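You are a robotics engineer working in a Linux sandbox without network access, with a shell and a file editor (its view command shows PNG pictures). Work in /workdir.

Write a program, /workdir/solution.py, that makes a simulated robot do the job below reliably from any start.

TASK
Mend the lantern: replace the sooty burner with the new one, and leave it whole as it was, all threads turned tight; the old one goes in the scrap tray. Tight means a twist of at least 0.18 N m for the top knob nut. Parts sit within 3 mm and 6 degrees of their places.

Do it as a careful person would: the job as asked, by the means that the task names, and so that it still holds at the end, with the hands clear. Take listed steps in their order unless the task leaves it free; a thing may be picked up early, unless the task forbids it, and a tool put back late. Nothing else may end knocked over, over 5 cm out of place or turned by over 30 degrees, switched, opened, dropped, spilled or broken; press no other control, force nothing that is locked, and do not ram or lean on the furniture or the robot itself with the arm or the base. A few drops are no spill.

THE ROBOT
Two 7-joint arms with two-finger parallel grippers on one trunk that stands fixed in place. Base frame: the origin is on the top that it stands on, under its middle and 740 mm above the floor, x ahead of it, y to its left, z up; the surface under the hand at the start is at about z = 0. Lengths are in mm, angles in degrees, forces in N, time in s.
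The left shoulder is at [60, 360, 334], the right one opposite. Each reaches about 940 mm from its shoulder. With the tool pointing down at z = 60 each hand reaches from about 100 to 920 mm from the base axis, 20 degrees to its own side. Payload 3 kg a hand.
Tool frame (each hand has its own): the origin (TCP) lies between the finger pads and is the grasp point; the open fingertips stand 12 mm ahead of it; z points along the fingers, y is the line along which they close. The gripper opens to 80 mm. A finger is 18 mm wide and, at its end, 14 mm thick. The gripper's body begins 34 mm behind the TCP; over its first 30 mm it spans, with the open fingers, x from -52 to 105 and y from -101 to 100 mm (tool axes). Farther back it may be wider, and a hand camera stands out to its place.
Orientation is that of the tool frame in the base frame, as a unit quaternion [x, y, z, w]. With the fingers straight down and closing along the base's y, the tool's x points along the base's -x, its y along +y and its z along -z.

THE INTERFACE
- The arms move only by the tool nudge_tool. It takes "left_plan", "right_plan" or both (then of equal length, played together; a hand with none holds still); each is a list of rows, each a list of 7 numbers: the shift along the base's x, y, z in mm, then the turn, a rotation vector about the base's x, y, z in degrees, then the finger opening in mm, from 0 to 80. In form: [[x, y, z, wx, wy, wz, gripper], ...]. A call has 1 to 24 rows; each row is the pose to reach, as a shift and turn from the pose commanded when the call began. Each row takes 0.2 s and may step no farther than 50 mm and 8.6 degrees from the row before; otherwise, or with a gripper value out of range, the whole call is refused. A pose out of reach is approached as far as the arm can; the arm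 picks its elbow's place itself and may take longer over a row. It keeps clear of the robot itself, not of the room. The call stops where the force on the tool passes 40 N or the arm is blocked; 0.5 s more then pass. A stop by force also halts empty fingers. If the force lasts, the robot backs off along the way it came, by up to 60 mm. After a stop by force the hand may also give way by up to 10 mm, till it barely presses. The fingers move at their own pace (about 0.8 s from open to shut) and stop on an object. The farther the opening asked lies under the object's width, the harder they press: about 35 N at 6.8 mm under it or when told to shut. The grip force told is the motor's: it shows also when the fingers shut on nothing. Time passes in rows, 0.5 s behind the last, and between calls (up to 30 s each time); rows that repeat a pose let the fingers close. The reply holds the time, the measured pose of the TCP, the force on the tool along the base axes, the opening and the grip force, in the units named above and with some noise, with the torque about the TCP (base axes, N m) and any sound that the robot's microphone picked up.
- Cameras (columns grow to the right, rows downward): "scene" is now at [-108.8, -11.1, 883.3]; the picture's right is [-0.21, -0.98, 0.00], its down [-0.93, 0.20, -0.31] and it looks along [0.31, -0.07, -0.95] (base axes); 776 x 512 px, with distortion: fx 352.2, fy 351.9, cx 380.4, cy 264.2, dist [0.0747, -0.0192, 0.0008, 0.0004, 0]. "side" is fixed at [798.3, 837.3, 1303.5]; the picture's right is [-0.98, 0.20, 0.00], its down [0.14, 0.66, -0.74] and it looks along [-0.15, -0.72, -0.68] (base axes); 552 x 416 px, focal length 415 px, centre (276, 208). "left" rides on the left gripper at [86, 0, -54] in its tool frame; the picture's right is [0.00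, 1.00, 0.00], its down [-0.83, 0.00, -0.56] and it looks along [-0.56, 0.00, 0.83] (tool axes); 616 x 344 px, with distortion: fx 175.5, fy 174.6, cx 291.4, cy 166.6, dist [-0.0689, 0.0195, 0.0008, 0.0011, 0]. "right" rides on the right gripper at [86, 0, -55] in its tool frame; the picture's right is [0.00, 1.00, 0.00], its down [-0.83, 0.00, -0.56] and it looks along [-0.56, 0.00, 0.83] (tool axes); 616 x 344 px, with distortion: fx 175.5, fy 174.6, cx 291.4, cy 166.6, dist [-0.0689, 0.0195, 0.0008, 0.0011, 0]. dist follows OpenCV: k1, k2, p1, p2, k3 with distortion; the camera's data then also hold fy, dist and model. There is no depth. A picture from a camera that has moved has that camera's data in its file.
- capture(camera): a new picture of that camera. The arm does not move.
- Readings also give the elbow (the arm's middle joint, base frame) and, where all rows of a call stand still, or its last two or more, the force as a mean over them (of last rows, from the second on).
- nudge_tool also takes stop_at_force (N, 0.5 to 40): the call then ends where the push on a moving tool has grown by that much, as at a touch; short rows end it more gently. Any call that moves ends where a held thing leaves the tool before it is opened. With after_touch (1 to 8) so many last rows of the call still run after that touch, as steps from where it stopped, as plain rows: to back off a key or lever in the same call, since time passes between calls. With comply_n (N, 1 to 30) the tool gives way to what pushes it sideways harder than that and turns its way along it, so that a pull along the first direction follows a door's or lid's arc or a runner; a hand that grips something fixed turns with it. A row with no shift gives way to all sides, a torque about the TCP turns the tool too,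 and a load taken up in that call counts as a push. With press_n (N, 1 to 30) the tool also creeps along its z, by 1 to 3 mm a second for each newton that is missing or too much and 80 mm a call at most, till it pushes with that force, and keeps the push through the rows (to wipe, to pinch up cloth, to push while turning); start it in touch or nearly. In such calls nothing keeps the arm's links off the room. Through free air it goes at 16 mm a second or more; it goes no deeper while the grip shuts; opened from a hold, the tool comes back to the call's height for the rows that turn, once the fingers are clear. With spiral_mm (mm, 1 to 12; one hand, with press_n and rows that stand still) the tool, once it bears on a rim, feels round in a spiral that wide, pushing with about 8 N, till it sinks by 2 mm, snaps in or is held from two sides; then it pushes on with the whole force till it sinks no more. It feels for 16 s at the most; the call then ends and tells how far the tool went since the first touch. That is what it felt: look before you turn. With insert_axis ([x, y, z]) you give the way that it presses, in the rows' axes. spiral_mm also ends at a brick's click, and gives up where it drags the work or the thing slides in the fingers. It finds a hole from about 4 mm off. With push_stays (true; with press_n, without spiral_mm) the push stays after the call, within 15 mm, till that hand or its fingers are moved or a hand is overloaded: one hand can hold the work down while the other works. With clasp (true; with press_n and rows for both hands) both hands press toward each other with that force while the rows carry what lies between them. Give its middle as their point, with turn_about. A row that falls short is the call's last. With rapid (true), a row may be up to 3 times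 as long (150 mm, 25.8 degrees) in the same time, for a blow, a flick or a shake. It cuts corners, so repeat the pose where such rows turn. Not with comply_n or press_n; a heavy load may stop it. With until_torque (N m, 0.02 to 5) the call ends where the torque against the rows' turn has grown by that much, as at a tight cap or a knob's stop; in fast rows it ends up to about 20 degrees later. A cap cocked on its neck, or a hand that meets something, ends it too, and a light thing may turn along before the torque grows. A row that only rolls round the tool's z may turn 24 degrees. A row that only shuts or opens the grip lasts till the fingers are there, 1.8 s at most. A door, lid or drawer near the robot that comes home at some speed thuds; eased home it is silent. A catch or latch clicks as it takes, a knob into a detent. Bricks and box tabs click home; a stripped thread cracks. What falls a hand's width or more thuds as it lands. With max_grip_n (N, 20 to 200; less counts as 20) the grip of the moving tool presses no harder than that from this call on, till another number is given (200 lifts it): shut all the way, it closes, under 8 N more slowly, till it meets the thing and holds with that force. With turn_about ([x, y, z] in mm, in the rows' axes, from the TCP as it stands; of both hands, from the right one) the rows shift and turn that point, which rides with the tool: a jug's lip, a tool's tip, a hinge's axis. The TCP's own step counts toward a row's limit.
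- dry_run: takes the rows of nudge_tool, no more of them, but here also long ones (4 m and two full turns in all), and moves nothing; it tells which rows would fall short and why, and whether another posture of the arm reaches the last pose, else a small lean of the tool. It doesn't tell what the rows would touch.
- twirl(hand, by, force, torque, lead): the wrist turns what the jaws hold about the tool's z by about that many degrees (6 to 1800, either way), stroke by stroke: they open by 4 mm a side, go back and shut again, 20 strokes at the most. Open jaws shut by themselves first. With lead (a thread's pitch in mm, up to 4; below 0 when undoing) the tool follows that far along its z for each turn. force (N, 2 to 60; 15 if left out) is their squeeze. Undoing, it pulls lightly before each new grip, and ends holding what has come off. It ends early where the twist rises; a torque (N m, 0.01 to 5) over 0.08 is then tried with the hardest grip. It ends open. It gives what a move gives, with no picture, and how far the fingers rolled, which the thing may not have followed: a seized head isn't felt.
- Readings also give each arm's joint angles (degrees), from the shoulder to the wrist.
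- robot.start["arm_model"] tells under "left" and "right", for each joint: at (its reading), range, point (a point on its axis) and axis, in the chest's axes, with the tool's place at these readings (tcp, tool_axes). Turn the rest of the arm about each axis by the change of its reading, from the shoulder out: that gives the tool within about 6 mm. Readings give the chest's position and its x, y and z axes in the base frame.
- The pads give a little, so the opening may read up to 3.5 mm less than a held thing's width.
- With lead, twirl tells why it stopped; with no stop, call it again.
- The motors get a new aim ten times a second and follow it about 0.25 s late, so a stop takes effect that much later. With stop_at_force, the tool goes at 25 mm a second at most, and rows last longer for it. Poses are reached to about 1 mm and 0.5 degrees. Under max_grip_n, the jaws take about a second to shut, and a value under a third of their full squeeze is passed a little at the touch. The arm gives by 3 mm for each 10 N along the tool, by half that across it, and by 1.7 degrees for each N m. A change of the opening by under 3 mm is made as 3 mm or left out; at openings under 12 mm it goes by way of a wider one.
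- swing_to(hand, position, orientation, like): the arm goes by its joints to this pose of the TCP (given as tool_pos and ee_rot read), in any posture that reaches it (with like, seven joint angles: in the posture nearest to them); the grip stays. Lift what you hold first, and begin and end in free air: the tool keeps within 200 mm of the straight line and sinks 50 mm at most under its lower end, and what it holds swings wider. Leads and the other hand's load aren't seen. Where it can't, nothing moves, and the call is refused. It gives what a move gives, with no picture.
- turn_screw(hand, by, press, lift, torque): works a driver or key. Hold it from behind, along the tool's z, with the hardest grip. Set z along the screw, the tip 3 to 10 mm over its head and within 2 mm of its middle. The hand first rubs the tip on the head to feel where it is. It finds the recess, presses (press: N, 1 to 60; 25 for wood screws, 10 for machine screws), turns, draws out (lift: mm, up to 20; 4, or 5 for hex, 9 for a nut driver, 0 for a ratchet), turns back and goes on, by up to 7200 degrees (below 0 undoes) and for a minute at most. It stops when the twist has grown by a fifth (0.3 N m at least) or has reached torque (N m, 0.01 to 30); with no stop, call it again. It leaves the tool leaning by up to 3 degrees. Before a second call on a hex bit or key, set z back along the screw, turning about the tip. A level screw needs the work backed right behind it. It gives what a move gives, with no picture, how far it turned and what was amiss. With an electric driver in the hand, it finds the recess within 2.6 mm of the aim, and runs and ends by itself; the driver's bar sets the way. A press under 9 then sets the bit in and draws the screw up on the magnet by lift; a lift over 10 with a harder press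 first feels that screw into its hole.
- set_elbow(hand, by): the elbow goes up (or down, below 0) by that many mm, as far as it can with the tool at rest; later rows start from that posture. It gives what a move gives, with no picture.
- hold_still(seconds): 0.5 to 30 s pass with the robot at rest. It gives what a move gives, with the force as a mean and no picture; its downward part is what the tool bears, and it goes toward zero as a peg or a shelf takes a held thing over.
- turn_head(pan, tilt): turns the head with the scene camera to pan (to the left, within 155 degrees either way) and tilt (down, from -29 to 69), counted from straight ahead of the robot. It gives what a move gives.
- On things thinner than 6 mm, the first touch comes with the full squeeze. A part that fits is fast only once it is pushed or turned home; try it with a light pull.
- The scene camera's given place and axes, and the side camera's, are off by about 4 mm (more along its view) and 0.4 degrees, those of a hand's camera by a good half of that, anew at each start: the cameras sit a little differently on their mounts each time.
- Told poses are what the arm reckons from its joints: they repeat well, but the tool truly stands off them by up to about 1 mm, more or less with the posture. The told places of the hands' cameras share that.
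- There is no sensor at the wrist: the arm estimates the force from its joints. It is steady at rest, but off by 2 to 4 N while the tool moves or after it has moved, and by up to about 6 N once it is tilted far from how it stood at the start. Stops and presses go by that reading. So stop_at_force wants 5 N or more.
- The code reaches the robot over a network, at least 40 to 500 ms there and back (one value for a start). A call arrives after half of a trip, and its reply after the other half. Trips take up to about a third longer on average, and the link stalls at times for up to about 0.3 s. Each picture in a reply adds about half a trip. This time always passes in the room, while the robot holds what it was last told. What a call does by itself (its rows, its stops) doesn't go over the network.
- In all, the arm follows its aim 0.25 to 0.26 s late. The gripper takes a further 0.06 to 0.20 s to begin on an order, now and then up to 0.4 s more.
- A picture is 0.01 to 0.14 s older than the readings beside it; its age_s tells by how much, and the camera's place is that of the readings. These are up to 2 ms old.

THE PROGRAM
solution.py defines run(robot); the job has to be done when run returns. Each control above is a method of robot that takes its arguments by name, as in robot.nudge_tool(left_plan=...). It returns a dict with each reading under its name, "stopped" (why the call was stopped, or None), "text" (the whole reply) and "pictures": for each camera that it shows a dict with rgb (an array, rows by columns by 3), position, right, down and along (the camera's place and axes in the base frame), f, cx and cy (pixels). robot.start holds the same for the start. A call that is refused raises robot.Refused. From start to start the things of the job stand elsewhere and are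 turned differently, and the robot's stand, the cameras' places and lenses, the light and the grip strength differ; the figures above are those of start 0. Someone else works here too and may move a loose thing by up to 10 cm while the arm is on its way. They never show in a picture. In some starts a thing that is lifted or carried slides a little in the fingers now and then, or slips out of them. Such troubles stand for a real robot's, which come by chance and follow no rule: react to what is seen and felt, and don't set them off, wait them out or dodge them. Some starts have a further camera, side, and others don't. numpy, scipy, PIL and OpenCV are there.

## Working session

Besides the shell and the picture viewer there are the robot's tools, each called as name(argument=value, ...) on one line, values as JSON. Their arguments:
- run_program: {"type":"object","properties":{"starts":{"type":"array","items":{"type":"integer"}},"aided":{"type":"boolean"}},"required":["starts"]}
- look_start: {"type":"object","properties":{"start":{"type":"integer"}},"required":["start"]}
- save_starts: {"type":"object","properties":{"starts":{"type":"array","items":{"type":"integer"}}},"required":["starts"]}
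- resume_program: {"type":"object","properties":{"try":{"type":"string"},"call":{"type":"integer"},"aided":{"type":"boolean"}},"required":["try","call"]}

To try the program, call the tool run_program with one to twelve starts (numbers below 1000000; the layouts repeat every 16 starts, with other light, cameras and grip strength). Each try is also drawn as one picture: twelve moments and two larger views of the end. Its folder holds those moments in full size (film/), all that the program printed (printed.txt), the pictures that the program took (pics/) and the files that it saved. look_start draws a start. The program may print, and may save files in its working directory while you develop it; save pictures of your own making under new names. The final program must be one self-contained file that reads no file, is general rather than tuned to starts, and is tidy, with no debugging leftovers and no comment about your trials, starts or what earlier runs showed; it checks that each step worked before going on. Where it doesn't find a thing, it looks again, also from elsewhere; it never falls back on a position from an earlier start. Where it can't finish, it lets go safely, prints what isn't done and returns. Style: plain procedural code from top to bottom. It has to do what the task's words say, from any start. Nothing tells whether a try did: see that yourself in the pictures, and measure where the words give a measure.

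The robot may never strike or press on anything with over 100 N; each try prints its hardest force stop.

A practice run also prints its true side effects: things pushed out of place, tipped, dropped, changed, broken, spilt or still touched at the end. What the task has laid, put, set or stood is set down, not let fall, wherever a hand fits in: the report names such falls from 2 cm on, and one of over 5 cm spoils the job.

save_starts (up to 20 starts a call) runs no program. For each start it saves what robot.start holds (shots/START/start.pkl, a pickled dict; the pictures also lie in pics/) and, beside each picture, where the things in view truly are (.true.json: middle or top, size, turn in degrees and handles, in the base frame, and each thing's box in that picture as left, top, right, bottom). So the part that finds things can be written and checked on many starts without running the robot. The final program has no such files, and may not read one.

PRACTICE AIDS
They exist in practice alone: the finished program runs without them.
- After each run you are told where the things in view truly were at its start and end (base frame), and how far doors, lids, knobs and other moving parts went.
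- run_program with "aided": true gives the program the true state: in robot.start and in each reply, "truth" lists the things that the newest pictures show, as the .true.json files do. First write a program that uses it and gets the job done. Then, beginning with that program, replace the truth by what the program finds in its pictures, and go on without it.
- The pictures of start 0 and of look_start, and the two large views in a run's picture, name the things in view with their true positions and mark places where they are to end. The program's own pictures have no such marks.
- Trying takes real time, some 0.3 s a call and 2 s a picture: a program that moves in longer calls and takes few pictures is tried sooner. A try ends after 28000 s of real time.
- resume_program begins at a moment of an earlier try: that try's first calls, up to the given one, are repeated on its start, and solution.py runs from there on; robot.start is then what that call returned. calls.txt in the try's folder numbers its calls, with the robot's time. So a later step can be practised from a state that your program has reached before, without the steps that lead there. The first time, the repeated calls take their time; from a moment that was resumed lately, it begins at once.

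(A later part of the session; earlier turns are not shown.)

```bash
cd /workdir; sed -n 1,330p src/p5_job.py
```

```text
# ---------------------------------------------------------------- handling the parts

# The feet of the mast and of the arms, as blocks.
FEET = np.array([[0, 0, 0, 35, 0, 55, 100], [20, 360, 0, 55, 35, 62, 140], [20, -360, 0, 55, 35, 62, 140]])


def free_spots(world, name):
    """Places on the table with room for the part, and what it costs to go there."""
    part, (x, y) = PARTS[name], world['table'].T
    blocks = np.vstack([value for key, value in world['blocks'].items() if key != name] + [FEET])
    room = block_distances(np.column_stack([x, y, 0 * x]), blocks).min(1) - part['radius']
    away = np.hypot(x - world['where']['lantern'][0], y - world['where']['lantern'][1])
    free = (room > 22) & (away > 95 + part['radius'])
    spots = np.column_stack([x, y, np.tile([0, 0, 0, part['radius'], part['height']], (len(x), 1))])
    for other, balls in world['kept free'].items():
        if name not in WHOLE or WHOLE.index(other) < WHOLE.index(name):
            free &= (block_distances(balls[:, :3], spots) - balls[:, 3:]).min(0) > 0
    return x[free], y[free], (away / 120 + np.maximum(45 - room, 0) / 12)[free]


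def spot_visits(x, y, costs, steps, headings):
    """Chains and their costs for all pairs of a place and a heading."""
    count = len(headings)
    return visits(np.repeat(x, count), np.repeat(y, count), steps, np.tile(headings, len(x))), np.repeat(costs, count)


def clear_height(part):
    """How high the TCP has to be for the held part to pass over the rod."""
    return max(TRAVEL_HEIGHT, ROD_TOP + 17 + part['grip'])


def lantern_steps(name):
    """The steps of a visit to the lantern: where the rod shows beside the held part, over it, and down."""
    part = PARTS[name]
    aside = max(46, 1.35 * part['radius'] + 12) if part['tilt'] else 0
    return [(aside, clear_height(part), part['tilt']), (part['back'], clear_height(part), part['tilt']),
            (part['back'], part['seat'] + part['grip'], part['tilt'])]


def table_steps(name, foot=0):
    part = PARTS[name]
    return [(part['back'], foot + part['grip'] + 55, part['tilt']), (part['back'], foot + part['grip'], part['tilt'])]


def lantern_errand(world, name, first=0):
    return visits(*world['where']['lantern'][:2], lantern_steps(name)[first:]), 0


def table_errand(world, name):
    x, y, foot = world['where'][name]
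    return visits(x, y, table_steps(name, foot)), 0


def parking_errand(world, name):
    return spot_visits(*free_spots(world, name), table_steps(name), HEADINGS[::3])


def tray_errand(world):
    """The hand stands steeper over the tray, to clear its rim."""
    x, y, floor = world['where']['tray']
    chains = np.vstack([visits(x + dx, y + dy, [(0, 130, tilt), (0, floor + 33, tilt)], HEADINGS[::2])
                        for tilt in (38, 20) for dx, dy in ((0, 0), (8, 8), (8, -8))])
    return chains, (38 - chains[:, 0, 4]) / 4 + np.hypot(chains[:, 0, 0] - x, chains[:, 0, 1] - y) / 6


def without(world, names):
    """The world as it will be with these things out of the way."""
    return dict(world, blocks={key: value for key, value in world['blocks'].items() if key not in names})


def side_spots(world, name):
    """Places from which a hand can take the part to the lantern: x, y, costs and the balls of that arm there."""
    part, bare = PARTS[name], without(world, [name] + (world['stack'] if 'sooty burner' in world['stack'] else []))
    hand = best_hand(bare, open_gap(part), lantern_errand(world, name), parking_errand(world, name))[0]
    chains, costs = promising(bare, hand, *parking_errand(world, name), open_gap(part))
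    if len(chains):
        q, rooms, numbers = high_postures(dict(bare, joints=REST), hand, chains, costs, open_gap(part), None, 400)
    if len(chains) == 0 or len(q) == 0:
        return [], [], [], []
    ends = chains[numbers, -1]
    low = follow(dict(bare, joints=REST), hand, q, np.stack([at_height(ends, SWING_HEIGHT), ends], 1), open_gap(part))[0]
    centres, radii, link = arm_balls(hand, low, open_gap(part))
    radii = np.broadcast_to(radii + np.where(link == 8, 5, 14) + AMPLE, centres.shape[:2])
    x, y, heading = ends[:, 0], ends[:, 1], np.radians(ends[:, 3])
    return (x + part['back'] * np.cos(heading), y + part['back'] * np.sin(heading),
            costs[numbers] + np.maximum(2 * AMPLE - rooms, 0), np.dstack([centres, radii]))


def reserve(world):
    """Keep places free for the parts that need most room, with room for the arm that handles them."""
    plans = []
    for attempt in range(5):
        plan, worst = dict(world, hand='left', **{'kept free': dict(world['kept free'])}), 0
        for name in ('mantle', 'globe', 'shade'):
            x, y, costs, balls = side_spots(plan, name)
            if len(x):
                best = np.argmin(costs + world['dice'].uniform(0, 3 * attempt, len(x)))
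                plan['kept free'][name] = np.vstack([balls[best], [x[best], y[best], 20, PARTS[name]['radius'] + 25]])
            worst = max(worst, costs[best] if len(x) else 99)
        plans.append((worst, plan['kept free']))
        if worst < 2 * AMPLE:
            break
    world['kept free'] = min(plans, key=lambda plan: plan[0])[1]


def over(world, place, back, z):
    """The pose at a height that brings the TCP to a place, or that far short of it."""
    heading = np.radians(here(world)[3])
    return here(world, x=place[0] - back * np.cos(heading), y=place[1] - back * np.sin(heading), z=z)


def feel_down(world, z, wanted, mm=5, force=6):
    """Sink toward z and give the height reached; a stop above the wanted height has to come twice."""
    x, y = here(world)[:2]
    reached = np.inf
    for _ in range(4):
        glide(world, [here(world, x=x, y=y, z=z)], mm, stop_at_force=force)
        last, reached = reached, tool(world, world['hand'])[0][2]
        if reached <= wanted or reached > last - 0.8:
            break
    return reached


def grasp(world, name, z):
    """Sink to the height z around the part and shut the fingers; gives whether they hold it."""
    part = PARTS[name]
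    glide(world, [here(world, z=min(here(world)[2], z + 28))], 30)
    if feel_down(world, z, z + 1.5) < z + 3:
        for _ in range(2):
            excess = set_gap(world, part['width'] - 8, max_grip_n=part['squeeze']) - part['width']
            if -4.5 < excess < 2.5:
                return True
            set_gap(world, open_gap(part))
            if excess < 0:
                break
            glide(world, [here(world, z=here(world)[2] + 2)])
    glide(world, [here(world, z=max(z + 55, TRAVEL_HEIGHT if name in world['stack'] else 0))], 25)
    return False


def lift(world, name):
    """Raise the grasped part off the rod or the table."""
    on_rod = name in world['stack']
    world['held'] = name
    forget(world, name)
    z = clear_height(PARTS[name]) if on_rod else here(world)[2] + 40
    if not glide(world, [here(world, z=z)], 14):
        raise Trouble('the %s does not come free' % name)


def let_go(world, z):
    """Open the fingers around the part and rise to the height z."""
    name, world['held'] = world['held'], None
    set_gap(world, open_gap(PARTS[name]))
    glide(world, [here(world, z=z)], 25)


def turning_costs(world, name, wanted):
    """What each heading costs: the wanted one least, those that have failed most."""
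    costs = sum(12. * (np.abs(wrapped(HEADINGS - heading)) < 25) for heading in world['failed'].get(name, []))
    return costs + (0 * HEADINGS if wanted is None else np.minimum(np.abs(wrapped(HEADINGS - wanted)) / 3, 9))


def fail(world, name):
    world['failed'].setdefault(name, []).append(here(world)[3])
    raise Missed(name)


def take(world, name):
    """Pick a part from the lantern or from the table."""
    part = PARTS[name]
    world['gap'][world['hand']], world['steps'] = open_gap(part), table_steps(name)
    chains = (lantern_errand(world, name, 1) if name in world['stack'] else table_errand(world, name))[0]
    chain = visit(world, chains, turning_costs(world, name, world['left at'].get(name)))
    if not still_there(world, name):
        raise Missed(name)
    x, y, foot = world['where'][name]
    glide(world, [over(world, (x, y), part['back'], chain[0, 2])])
    if not grasp(world, name, foot + part['grip']):
        fail(world, name)
    world['taken at'][name] = world['taken at'].get(name, 0) + here(world)[3] - world['left at'].pop(name, 0)
    lift(world, name)


def set_down(world, z):
    """Lower the held part till it stands, which it should with the TCP at z, and let go of it."""
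    glide(world, [here(world, z=z + 16)], 25)
    feel_down(world, z - 7, z + 2, 1.5)
    let_go(world, z + 55)


def park(world, name, spots=None):
    """Stand the held part on the best of the spots (x, y, costs), or on any free place of the table."""
    visit(world, *spot_visits(*(spots or free_spots(world, name)), world['steps'], HEADINGS[::3]))
    back, z, _ = world['steps'][-1]
    record(world, name, *over(world, here(world), -back, 0)[:2], 0)
    world['left at'][name] = here(world)[3]
    world['kept free'].pop(name, None)
    set_down(world, z)
    still_there(world, name)


def line_up(world, name, chains, costs=0):
    """Bring the held part over the rod; gives the height of the TCP over the part's foot."""
    chain = visit(world, chains, costs)
    if not still_there(world, 'lantern'):
        raise Missed('lantern')
    offset = held_offset(world, name)
    glide(world, [over(world, world['where']['lantern'] - offset, 0, chain[0, 2])], 30)
    glide(world, [here(world, z=ROD_TOP + 5 - offset[2])], 20)
    return -offset[2]


def feel_for_hole(world, mm):
    """Let the hand feel round in a spiral till the held part slips down the rod; gives the height reached."""
    nudge(world, rows_to(world, np.array([here(world)] * 2)), press_n=5, spiral_mm=mm, insert_axis=[0, 0, -1])
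    aim_here(world, world['hand'])
    check_held(world)
    return here(world)[2]


def thread(world, name):
    """Put the held part over the rod and down to its seat.  It may catch at the tip and at the foot of the thread."""
    part = PARTS[name]
    costs = turning_costs(world, 'rod', world['taken at'][name] if name in COVERS else None)
    hang = line_up(world, name, lantern_errand(world, name)[0], costs)
    seat, reached = part['seat'] + hang, here(world)[2]
    for _ in range(6):
        for z, mm in ((ROD_TOP - 14 + hang, 2), (seat + 6, 5), (seat - 4, 1.5)):
            if reached > z + 1.5:
                reached = feel_down(world, z, np.inf, mm)
            if reached > z + 1.5:
                break
        if reached > seat + 2.5:
            reached = feel_for_hole(world, 3 if reached - hang + part['height'] > ROD_TOP - 1 else 1.5)
        if reached <= seat + 2.5:
            let_go(world, clear_height(part))
            return put_on(world, name)
    glide(world, [here(world, z=clear_height(part))], 14)
    fail(world, 'rod')


def scrap(world, name):
    """Lay the held burner in the tray."""
    aside = visit(world, *tray_errand(world))[0, :3] - world['where']['tray']
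    if not still_there(world, 'tray'):
        raise Missed('tray')
    glide(world, [over(world, world['where']['tray'] + aside, 0, 130)])
    set_down(world, world['where']['tray'][2] + 33)
    world['scrapped'] = in_tray(world, name)


def pick_anyhow(world, name, goals):
    """Pick a part from the table with the hand and tilt that suit both it and the goals (x, y, costs)."""
    part, (x, y, foot), options = PARTS[name], world['where'][name], []
    gap, grip, widths = (58, 18, (16, 40)) if 'burner' in name else (open_gap(part), part['grip'], part['width'] + np.array([-5, 3]))
    stand = world['blocks'].pop('stand', np.zeros((0, 7)))
    costs = turning_costs(world, name, None)
    for back, tilt in ((2, 44), (4, 53), (2, 25), (0, 8)):
        source = visits(x, y, [(back, foot + grip + 60, tilt), (back, foot + grip, tilt)])
        steps = [(back, grip + 60, tilt), (back, grip, tilt)]
        for hand in (world['hand'], OTHER[world['hand']]):
            room = min(room_for(world, hand, source, costs, gap), 2 * AMPLE)
            onward = room > SCANT and room_for(world, hand, *spot_visits(*goals, steps, HEADINGS[::3]), gap) > 0
            options.append((room + 10 * onward - len(options) / 4 - world['doubt'][hand] / 2, hand, source, steps))
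        if max(option[0] for option in options) > 10 + AMPLE:
            break
    _, hand, source, world['steps'] = max(options, key=lambda option: option[0])
    use(world, hand)
    world['gap'][hand] = gap
    visit(world, source, costs)
    world['blocks']['stand'] = stand
    if not still_there(world, name):
        raise Missed(name)
    x, y, foot = world['where'][name]
    glide(world, [over(world, (x, y), world['steps'][0][0], foot + grip + rise) for rise in (60, 24)], 30)
    if feel_down(world, foot + grip, foot + grip + 4) < foot + grip + 8:
        if widths[0] < set_gap(world, part['width'] - 8, max_grip_n=part['squeeze']) < widths[1]:
            return lift(world, name)
    set_gap(world, gap)
    glide(world, [here(world, z=foot + grip + 60)], 25)
    fail(world, name)


def relay(world, name):
    """Move a part on the table to a place from which a hand can take it to the lantern."""
    for _ in range(3):
        x, y, costs, balls = side_spots(world, name)
        if len(x) == 0:
            raise Blocked('there is no room on the table for the %s' % name)
        pick_anyhow(world, name, (x, y, costs))
        goals = spot_visits(x, y, costs, world['steps'], HEADINGS[::3])
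        if room_for(world, world['hand'], *goals, open_gap(PARTS[name])) > 0:
            park(world, name, (x, y, costs))
            spot = world['where'][name]
            world['kept free'][name] = balls[(np.hypot(x - spot[0], y - spot[1]) + costs / 10).argmin()]
            del world['left at'][name]
            return
        free_x, free_y, _ = free_spots(world, name)
        park(world, name, (free_x, free_y, np.hypot(free_x - x[0], free_y - y[0]) / 30))
    raise Blocked('the %s could not be brought within reach' % name)


def fetch(world, name):
    """Take a part from the table with a hand that can bring it to the lantern."""
    for attempt in range(2):
        hand, room = best_hand(world, open_gap(PARTS[name]), table_errand(world, name), lantern_errand(world, name))
        if name == 'nut':
            turner = nut_stroke(world, ('left', 'right'))[0]
            if room_for(world, turner, *table_errand(world, name), open_gap(PARTS[name])) > 0:
                hand = turner
        if room > SCANT or attempt:
            break
        relay(world, name)
    use(world, hand)
    take(world, name)
    world['kept free'].pop(name, None)


# ---------------------------------------------------------------- the nut


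def nut_visits(world, half, way):
    """Chains that come down on the nut and turn by twice half, to the left (way 1) or to the right (-1)."""
    chains = visits(*world['where']['lantern'][:2], [(0, TRAVEL_HEIGHT, 0), (0, NUT_GRIP + 0.1, 0), (0, NUT_GRIP, 0)])
    chains[..., 3] += way * half * np.array([-1, -1, 1])
    return chains


def nut_stroke(world, hands):
```

```bash
cd /workdir; sed -n 331,560p src/p5_job.py; cat dev/aided.py dev/hooks.py dev/build.sh
```

```text
    """The hand for the nut and half the longest stroke that it has room for."""
    options = []
    for half in (87, 65, 45, 30, 18):
        for hand in hands:
            options.append((room_for(world, hand, nut_visits(world, half, 1), 0, 40) - world['doubt'][hand], hand, half))
            if options[-1][0] >= AMPLE + 2:
                return hand, half
    return max(options)[1:]


def stroke(world, angle, degrees=22, **options):
    """Grip the nut and turn it by the angle, in rows of that many degrees; gives how far it turned."""
    hand, part, before = world['hand'], PARTS['nut'], here(world)
    gap = world['gap'][hand] = part['width'] - 8
    poses = between(before, before + [0, 0, PITCH * angle / 360, angle, 0], 45, degrees)[:23]
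    reply = nudge(world, np.vstack([[0, 0, 0, 0, 0, 0, gap], rows_to(world, poses)]), max_grip_n=part['squeeze'], **options)
    after = poses[-1]
    if reply['stopped'] or 'out of reach' in reply['text']:
        aim_here(world, hand)
        after[3] = before[3] + angle / 2 + wrapped(here(world)[3] - before[3] - angle / 2)
    if 'press_n' in options:
        after[2] = tool(world, hand)[0][2] - GIVE * reply[hand + '_wrist_force'][2]
    aim_at(world, after)
    if abs(reply[hand + '_finger_gap'] - part['width']) > 4:
        raise Trouble('the fingers have lost the nut')
    return abs(after[3] - before[3])


def release(world):
    """Ease the press on the nut and open the fingers; gives the twist that they bore."""
    hand = world['hand']
    torque, eased = world['reply'][hand + '_torque'][2], here(world, z=tool(world, hand)[0][2])
    rows = rows_to(world, np.array([eased, eased]))
    world['held'], world['gap'][hand], rows[1, 6] = None, 40, 40
    nudge(world, rows)
    aim_at(world, eased)
    return torque - world['reply'][hand + '_torque'][2]


def go_back(world, start, z, half, way):
    """Come to the start of the next stroke, which is planned anew if the elbow has drifted."""
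    hand, start = world['hand'], at_height(start, z)
    centred = start + [0, 0, 0, way * half + wrapped(here(world)[3] - start[3] - way * half), 0]
    nudge(world, rows_to(world, np.vstack([centred, between(centred, start, 45, 22)])))
    aim_at(world, at_height(start, tool(world, hand)[0][2]))
    if abs(here(world)[2] - z) > 1.5:
        glide(world, [start])
    swept = np.array([[start, start + [0, 0, 0, 2 * half * way, 0]]])
    if follow(world, hand, world['joints'][hand][None], swept, 40)[1][0] < min(0, world['stroke room'] - 3):
        glide(world, [here(world, z=TRAVEL_HEIGHT)], 25)
        visit(world, nut_visits(world, half, way))
        glide(world, [here(world, x=start[0], y=start[1]), here(world, x=start[0], y=start[1], z=z + 18)], 30)
        feel_down(world, z, z + 1.5)
        return stroke_start(world, half, way)
    return start


def stroke_start(world, half, way):
    """Take the pose as the start of the strokes, and note how much room they have."""
    start = here(world, tilt=0)
    glide(world, [start])
    swept = np.array([[start, start + [0, 0, 0, 2 * half * way, 0]]])
    world['stroke room'] = follow(world, world['hand'], world['joints'][world['hand']][None], swept, 40)[1][0]
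    return start


def comes_free(world):
    """Pull lightly on the held nut; if the lantern hangs on it, go down again."""
    hand, z = world['hand'], here(world)[2]
    before = world['robot'].hold_still(seconds=0.5)[hand + '_wrist_force'][2]
    free = glide(world, [here(world, z=z + 7)], 2.5, stop_at_force=7)
    if free and world['robot'].hold_still(seconds=0.5)[hand + '_wrist_force'][2] > before - 4:
        return True
    glide(world, [here(world, z=z)], 3)
    return False


def unscrew(world, half):
    """Undo the nut and lift it off.  The first turn is made under pressure, so that the lantern stays."""
    world['gap'][world['hand']], world['steps'] = 50, table_steps('nut')
    visit(world, nut_visits(world, half, 1))
    if not still_there(world, 'nut'):
        raise Missed('lantern')
    glide(world, [over(world, world['where']['nut'], 0, TRAVEL_HEIGHT)])
    if not grasp(world, 'nut', NUT_GRIP):
        raise Missed('nut')
    start, due = stroke_start(world, half, 1), THREAD_TURN + 140
    turned = stroke(world, min(2 * half, 50), 8, press_n=11)
    for _ in range(150):
        if turned >= due - 1:
            if comes_free(world):
                return lift(world, 'nut')
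            due += 2 * half
        if due > 2 * THREAD_TURN:
            break
        release(world)
        start = go_back(world, start, NUT_GRIP + min(6, PITCH * turned / 360), half, 1)
        turned += stroke(world, max(10, (due - turned - 0.5) % (2 * half) + 0.5))
    raise Trouble('the nut does not come off')


def seat_nut(world, half):
    """Find the rod's tip with the held nut: where it fits, it sinks 2 mm lower than beside it."""
    hang = line_up(world, 'nut', nut_visits(world, half, -1))
    aim, axes = here(world), tool_axes(here(world))
    glide(world, [aim + [*(4 * axes[:, 1]), 0, 0]])
    rim = feel_down(world, ROD_TOP + hang - 7, ROD_TOP + hang + 1.5, 1.5)
    for k in range(36 if rim > ROD_TOP + hang - 5 else 0):
        hop = aim + [*(np.sqrt(k) * axes[:, :2] @ [0.62 * np.cos(2.4 * k), 0.45 * np.sin(2.4 * k)]), 0, 0]
        poses = [here(world, z=rim + 2.5)] + [at_height(hop, rim + dz) for dz in (2.5, 2.5, 0.5, -1, -2.5)]
        nudge(world, rows_to(world, np.array(poses)))
        aim_at(world, poses[-1])
        check_held(world)
        if tool(world, world['hand'])[0][2] < rim - 1.2:
            return
    glide(world, [here(world, z=TRAVEL_HEIGHT)], 14)
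    raise Missed('rod')


def screw_on(world, half):
    """Set the nut on the rod and run it down.  The last strokes are short and press on it, so that the lantern stays."""
    seat_nut(world, half)
    start, turned, twists = stroke_start(world, half, -1), 0, [0, 0, 0]
    put_on(world, 'nut')
    while np.mean(twists[-3:]) < TIGHT + 0.06 and len(twists) < 150 and turned < THREAD_TURN + 1100:
        angle = min(2 * half, THREAD_TURN - 70 - turned)
        if angle < 20:
            turned += stroke(world, -20, 4, press_n=11)
        else:
            turned += stroke(world, -angle, press_n=8) if turned < 400 else stroke(world, -angle)
        twists.append(release(world) * (angle < 20))
        start = go_back(world, start, NUT_GRIP + max(0, 6 - PITCH * turned / 360), half, -1)
    world['twist'] = np.mean(twists[-3:])
    glide(world, [here(world, z=TRAVEL_HEIGHT)], 25)


# ---------------------------------------------------------------- the job


def begin(robot):
    world = {'robot': robot, 'joints': {}, 'pose': {}, 'aim': {}, 'gap': dict.fromkeys(SIDE, 80), 'hand': 'left',
             'held': None, 'where': {}, 'blocks': {}, 'stack': ['sooty burner'] + COVERS[::-1] + ['nut'],
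             'prepared': False, 'scrapped': False, 'stuck': False, 'failed': {}, 'doubt': dict.fromkeys(SIDE, 0), 'kept free': {}, 'left at': {}, 'taken at': {}, 'dice': np.random.default_rng(0)}
    note(world, robot.start)
    for hand in SIDE:
        aim_here(world, hand)
    return world


def prepare(world):
    """Bring the new burner within reach and keep room for the parts that need most."""
    relay(world, 'burner')
    reserve(world)
    world['prepared'] = True


def pick_next(world):
    """Take the part whose turn it is."""
    stack = world['stack']
    if 'sooty burner' not in stack:
        if world['scrapped']:
            return fetch(world, WHOLE[len(stack)])
        return pick_anyhow(world, 'sooty burner', [[value] for value in (*world['where']['tray'][:2], 0)])
    name = stack[-1]
    if name == 'nut':
        hand, half = nut_stroke(world, ('left', 'right'))
        use(world, hand)
        return unscrew(world, half)
    onward = tray_errand(world) if name == 'sooty burner' else parking_errand(world, name)
    use(world, best_hand(world, open_gap(PARTS[name]), lantern_errand(world, name), onward)[0])
    take(world, name)


def place_held(world):
    """Put the held part where it belongs at this stage."""
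    name = world['held']
    if name == 'sooty burner':
        scrap(world, name)
    elif not world['scrapped'] or name != WHOLE[len(world['stack'])] or world['steps'] != table_steps(name):
        park(world, name)
    elif name == 'nut':
        screw_on(world, nut_stroke(world, [world['hand']])[1])
    else:
        thread(world, name)


def next_step(world):
    """Pick or place a part.  A part that the arm cannot bring to its place is put down, for the other hand to try."""
    name = world['held']
    try:
        if name is None:
            (pick_next if world['prepared'] else prepare)(world)
        elif world['stuck']:
            world['stuck'] = False
            park(world, name)
        else:
            place_held(world)
            world['doubt'], world['failed'] = dict.fromkeys(SIDE, 0), {}
    except Blocked:
        world['doubt'][world['hand']] += 12
        world['stuck'] = world['held'] is not None
        if world['doubt'][world['hand']] > 30:
            world['kept free'] = {}
        raise


def mend(world):
    survey(world)
    for hand in ('right', 'left'):
        rest(world, hand)
    look_for_burner(world)
    setbacks = 0
    while world['stack'] != WHOLE:
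        try:
            next_step(world)
        except Missed as setback:
            setbacks += 1
            if setbacks > 20:
                raise Trouble('there were too many setbacks')
            if isinstance(setback, Dropped):
                find_dropped(world, str(setback))
    rise(world)


def run(robot):
    world = begin(robot)
    try:
        mend(world)
    except (Trouble, Missed) as trouble:
        print('Not done:', repr(trouble))

# ================================================================ development only: truth in place of vision
TRUE = {'nut': 'top knob nut', 'shade': 'lantern shade', 'chimney': 'slotted chimney', 'shield': 'heat shield', 'globe': 'lantern globe',
        'mantle': 'gauze mantle', 'sooty burner': 'sooty burner', 'burner': 'burner', 'lantern': 'hire lantern tank', 'tray': 'scrap tray',
        'leaflet': 'lantern leaflet', 'stand': 'spare part stand'}
def truth_of(reply): return {t['name']: t for t in reply.get('truth', [])}
def snap(world, camera, label):
    reply = world['robot'].capture(camera=camera); SAVE(world, camera, label, reply)
    return truth_of(reply)
def take_truth(world, T, name):
    t = T.get(TRUE[name])
    if t is None: return False
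    c = t.get('centre', t.get('top'))
    record(world, name, c[0], c[1], 4 if name == 'tray' else (c[2] - 12 if name == 'burner' else t['foot_top_z'][0]), t['yaw']); return True
def survey(world):
    T = truth_of(world['robot'].start); T.update(snap(world, 'scene', 'survey'))
    for n in ('lantern', 'tray', 'leaflet'): assert take_truth(world, T, n), n
    note_room(world)
    x, y = (g.ravel() for g in np.mgrid[40:591:20, -400:331:20]); a = np.radians(T[TRUE['leaflet']]['yaw']); c = world['where']['leaflet']
    uv = lambda x, y: ((x - c[0]) * np.cos(a) + (y - c[1]) * np.sin(a), (y - c[1]) * np.cos(a) - (x - c[0]) * np.sin(a))
    (u, v), (u0, v0) = uv(x, y), uv(-108, -11); s = (55 - v0) / (v - v0); hidden = (v > 0) & (np.abs(u0 + s * (u - u0)) < 235) & (883 * (1 - s) < 300)
    world['table'] = np.column_stack([x, y])[(x + .63 * y < 640) & ~hidden]
def look_for_burner(world):
    snap(world, 'scene', 'survey rest')
    world['hand'] = 'right'
    dx, dy = (g.ravel() for g in np.meshgrid([0, 50, 100], [0, 50, -50]))
    visit(world, *spot_visits(280 + dx, -400 + dy, np.hypot(dx, dy) / 30, [(0, 330, 25)], np.arange(-180, 180, 30.)))
    T = snap(world, 'right', 'find burner')
    assert take_truth(world, T, 'burner'); take_truth(world, T, 'stand')
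def still_there(world, name):
    T = snap(world, world['hand'], 'look ' + name)
    key = 'lantern' if name in world['stack'] else name
    old = world['where'][key].copy()
    if not take_truth(world, T, key): raise Trouble('lost ' + key)
    if name == 'nut' and key == 'lantern': take_truth(world, T, 'nut')
    if key in PARTS and T[TRUE[key]]['tilt'] > 35: raise Trouble('fallen ' + key)
    if np.linalg.norm(old[:2] - world['where'][key][:2]) >= 10: print('MOVED', key, old, world['where'][key]); snap(world, 'scene', 'moved ' + key)
    return np.linalg.norm(old[:2] - world['where'][key][:2]) < 10
def held_offset(world, name):
    t = snap(world, world['hand'], 'held ' + name)[TRUE[name]]
    offset = np.array([*t['centre'][:2], t['foot_top_z'][0]]) - tool(world, world['hand'])[0]
    print('      held', name, offset.round(1), 'tilt', t['tilt'])
    return offset
def in_tray(world, name):
    t = snap(world, world['hand'], 'in tray')[TRUE[name]]; print('      in tray', t['centre'], t['tilt']); return True
def find_dropped(world, name):
    print('DROPPED', name, here(world))
    world['gap'][world['hand']] = open_gap(PARTS[name]); set_gap(world, open_gap(PARTS[name]))
    T = snap(world, world['hand'], 'dropped ' + name); glide(world, [here(world, z=max(here(world)[2], TRAVEL_HEIGHT))], 25)
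    T.update(snap(world, world['hand'], 'dropped high ' + name)); T.update(snap(world, 'scene', 'dropped scene ' + name))
    t = T.get(TRUE[name]); print('DROPPED is', t)
    if t is None: raise Trouble('lost')
    if np.linalg.norm(np.array(t['centre'][:2]) - world['where']['lantern'][:2]) < 5:
        if abs(t['foot_top_z'][0] - PARTS[name]['seat']) > 3 and name != 'nut': raise Trouble('caught on the rod')
        world['left at'].pop(name, 0); world['taken at'].pop(name, 0) if not world['scrapped'] else 0
        if name == 'nut' and world['scrapped']: raise Trouble('nut on the rod')
        return put_on(world, name)
    if t['tilt'] > 35: raise Trouble('fallen')
    take_truth(world, T, name)
_put_on = put_on
def put_on(world, name):
    _put_on(world, name); snap(world, world['hand'], 'after ' + name)
    if name == 'nut': snap(world, 'scene', 'end')

# ================================================================ development only: logging
import pickle, time, sys, traceback
np.set_printoptions(precision=1, suppress=True, linewidth=200)
LOG = {'shots': [], 'truth': {}, 'calls': 0}
def SAVE(world, camera, label, reply):
    picture = dict(reply['pictures'][camera]); picture['rgb'] = cv2.imencode('.png', picture['rgb'])[1]
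    LOG['shots'].append({'label': label, 'camera': camera, 'picture': picture, 'truth': reply.get('truth'), 'call': LOG['calls'],
        'reply': {k: v for k, v in world['reply'].items() if k not in ('pictures', 'truth')}, 'held': world['held'], 'stack': list(world['stack']),
        'where': {k: v.copy() for k, v in world['where'].items()}})
class Logged:
    def __init__(self, robot): self.robot, self.start, self.Refused = robot, robot.start, robot.Refused
    def __getattr__(self, name):
        def call(**kw):
            LOG['calls'] += 1
            try: r = getattr(self.robot, name)(**kw)
            except self.Refused as e:
                print('  #%d %s REFUSED %s' % (LOG['calls'], name, e)); raise
            h = kw.get('hand') or ('left' if 'left_plan' in kw else 'right' if 'right_plan' in kw else LOG.get('h', 'left')); LOG['h'] = h
            opts = {k: v for k, v in kw.items() if k in ('press_n', 'until_torque', 'spiral_mm')}
            if name == 'dry_run':
                if 'short' in r['text']: print('  #%d dry:' % LOG['calls'], r['text'][:200])
            elif 'time_s' in r and h + '_tool_pos' in r:
                A = Rotation.from_quat(r[h + '_ee_rot']).as_matrix(); hd, tl = np.degrees(np.arctan2([A[0, 1], A[2, 0]], [-A[1, 1], -A[2, 2]]))
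                extra = ['touch' if 'as much as was asked' in l else l[:110] for l in r['text'].split('\n') if not l.startswith(('stops so far', 'left_', 'right_', 'chest', 'head', 'time_s', 'left joints', 'right joints', 'truth')) and l]
                print('  #%d t%.0f %s %s n%d %s h%.0f t%.0f g%.1f F%s Tz%.2f q%s' % (LOG['calls'], r['time_s'], name[:5], h[0], len(kw.get(h + '_plan', [])), np.array(r[h + '_tool_pos']), hd, tl,
                      r[h + '_finger_gap'], np.round(r[h + '_wrist_force']).astype(int), r[h + '_torque'][2], np.round(r[h + '_joint angles']).astype(int)), opts or '', extra or '')
            for t in r.get('truth', []) or []:
                if t['name'] in ('teal t-shirt',): continue
                if t['name'] == 'scrap tray': t = dict(t, centre=[*t.get('centre', t.get('top'))[:2], 4], tilt=0)
                c = np.array(t.get('centre', t.get('top'))); old = LOG['truth'].get(t['name']); held = LOG['world']['held']
                if old is not None and (np.abs(c - old[0]).max() > 3.5 or abs(t.get('tilt', 0) - old[1]) > 2) and not (held and TRUE_NAMES[held] == t['name']):
                    print('      TRUTH', t['name'], old[0], '->', c, 'tilt', t.get('tilt'), 'yaw', t['yaw']); old = None
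                if old is None or (held and TRUE_NAMES[held] == t['name']): LOG['truth'][t['name']] = (c, t.get('tilt', 0))
            return r
        return call
TRUE_NAMES = {'nut': 'top knob nut', 'shade': 'lantern shade', 'chimney': 'slotted chimney', 'shield': 'heat shield', 'globe': 'lantern globe',
        'mantle': 'gauze mantle', 'sooty burner': 'sooty burner', 'burner': 'burner'}
def traced(f):
    def g(world, *a, **k):
        print('>', f.__name__, *[x for x in a if isinstance(x, (str, int))]); return f(world, *a, **k)
    return g
for _n in ('take', 'park', 'thread', 'scrap', 'relay', 'reserve', 'unscrew', 'seat_nut', 'screw_on', 'rest'): globals()[_n] = traced(globals()[_n])
_release = release
def release(world):
    v = _release(world); T = {t['name']: t['yaw'] for t in world['reply'].get('truth') or []}
    print('twist %.2f' % v, 'tank', T.get('hire lantern tank'), 'rel', wrapped(T.get('hire lantern tank', 0) - T.get('top knob nut', 0))); return v
_next = next_step
def next_step(world):
    try: _next(world)
    except Missed as m: print('SETBACK', repr(m)); raise
_begin, _run = begin, run
def begin(robot):
    LOG['world'] = _begin(robot); return LOG['world']
def run(robot):
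    import contextlib
    LOG.update(shots=[], truth={}, calls=0); t0 = time.process_time()
    with open('log.txt', 'w', buffering=1) as f, contextlib.redirect_stdout(f if type(robot).__name__ != 'Mock' else sys.stdout):
        try: _run(Logged(robot))
        except Exception as e: traceback.print_exc(file=sys.stdout); print('CRASH', repr(e)[:80])
    print('cpu', round(time.process_time() - t0), ' | '.join(l.strip()[:70] for l in open('log.txt') if l.startswith(('SETBACK', 'Not done', 'CRASH')))[:300], 'twist', round(LOG['world'].get('twist', -1), 2))
    pickle.dump(LOG['shots'], open('shots.pkl', 'wb'))
#!/bin/bash
# build.sh aided|logged|final [out]
cd /workdir; OUT=${2:-solution.py}
case $1 in
 aided) F="src/p0_head.py src/p1_arm.py src/p2_plan.py src/p3_move.py src/p4_know.py src/p5_job.py dev/aided.py dev/hooks.py";;
 logged) F="src/p[0-9]*.py dev/hooks.py";;
 final) F="src/p[0-9]*.py";;
esac
python3 - $OUT $F <<'P'
import sys,glob
parts=[open(f).read().strip('\n') for a in sys.argv[2:] for f in sorted(glob.glob(a))]
open(sys.argv[1],'w').write('\n\n\n'.join(parts)+'\n')
P
python3 -m py_compile $OUT && wc -l $OUT
```

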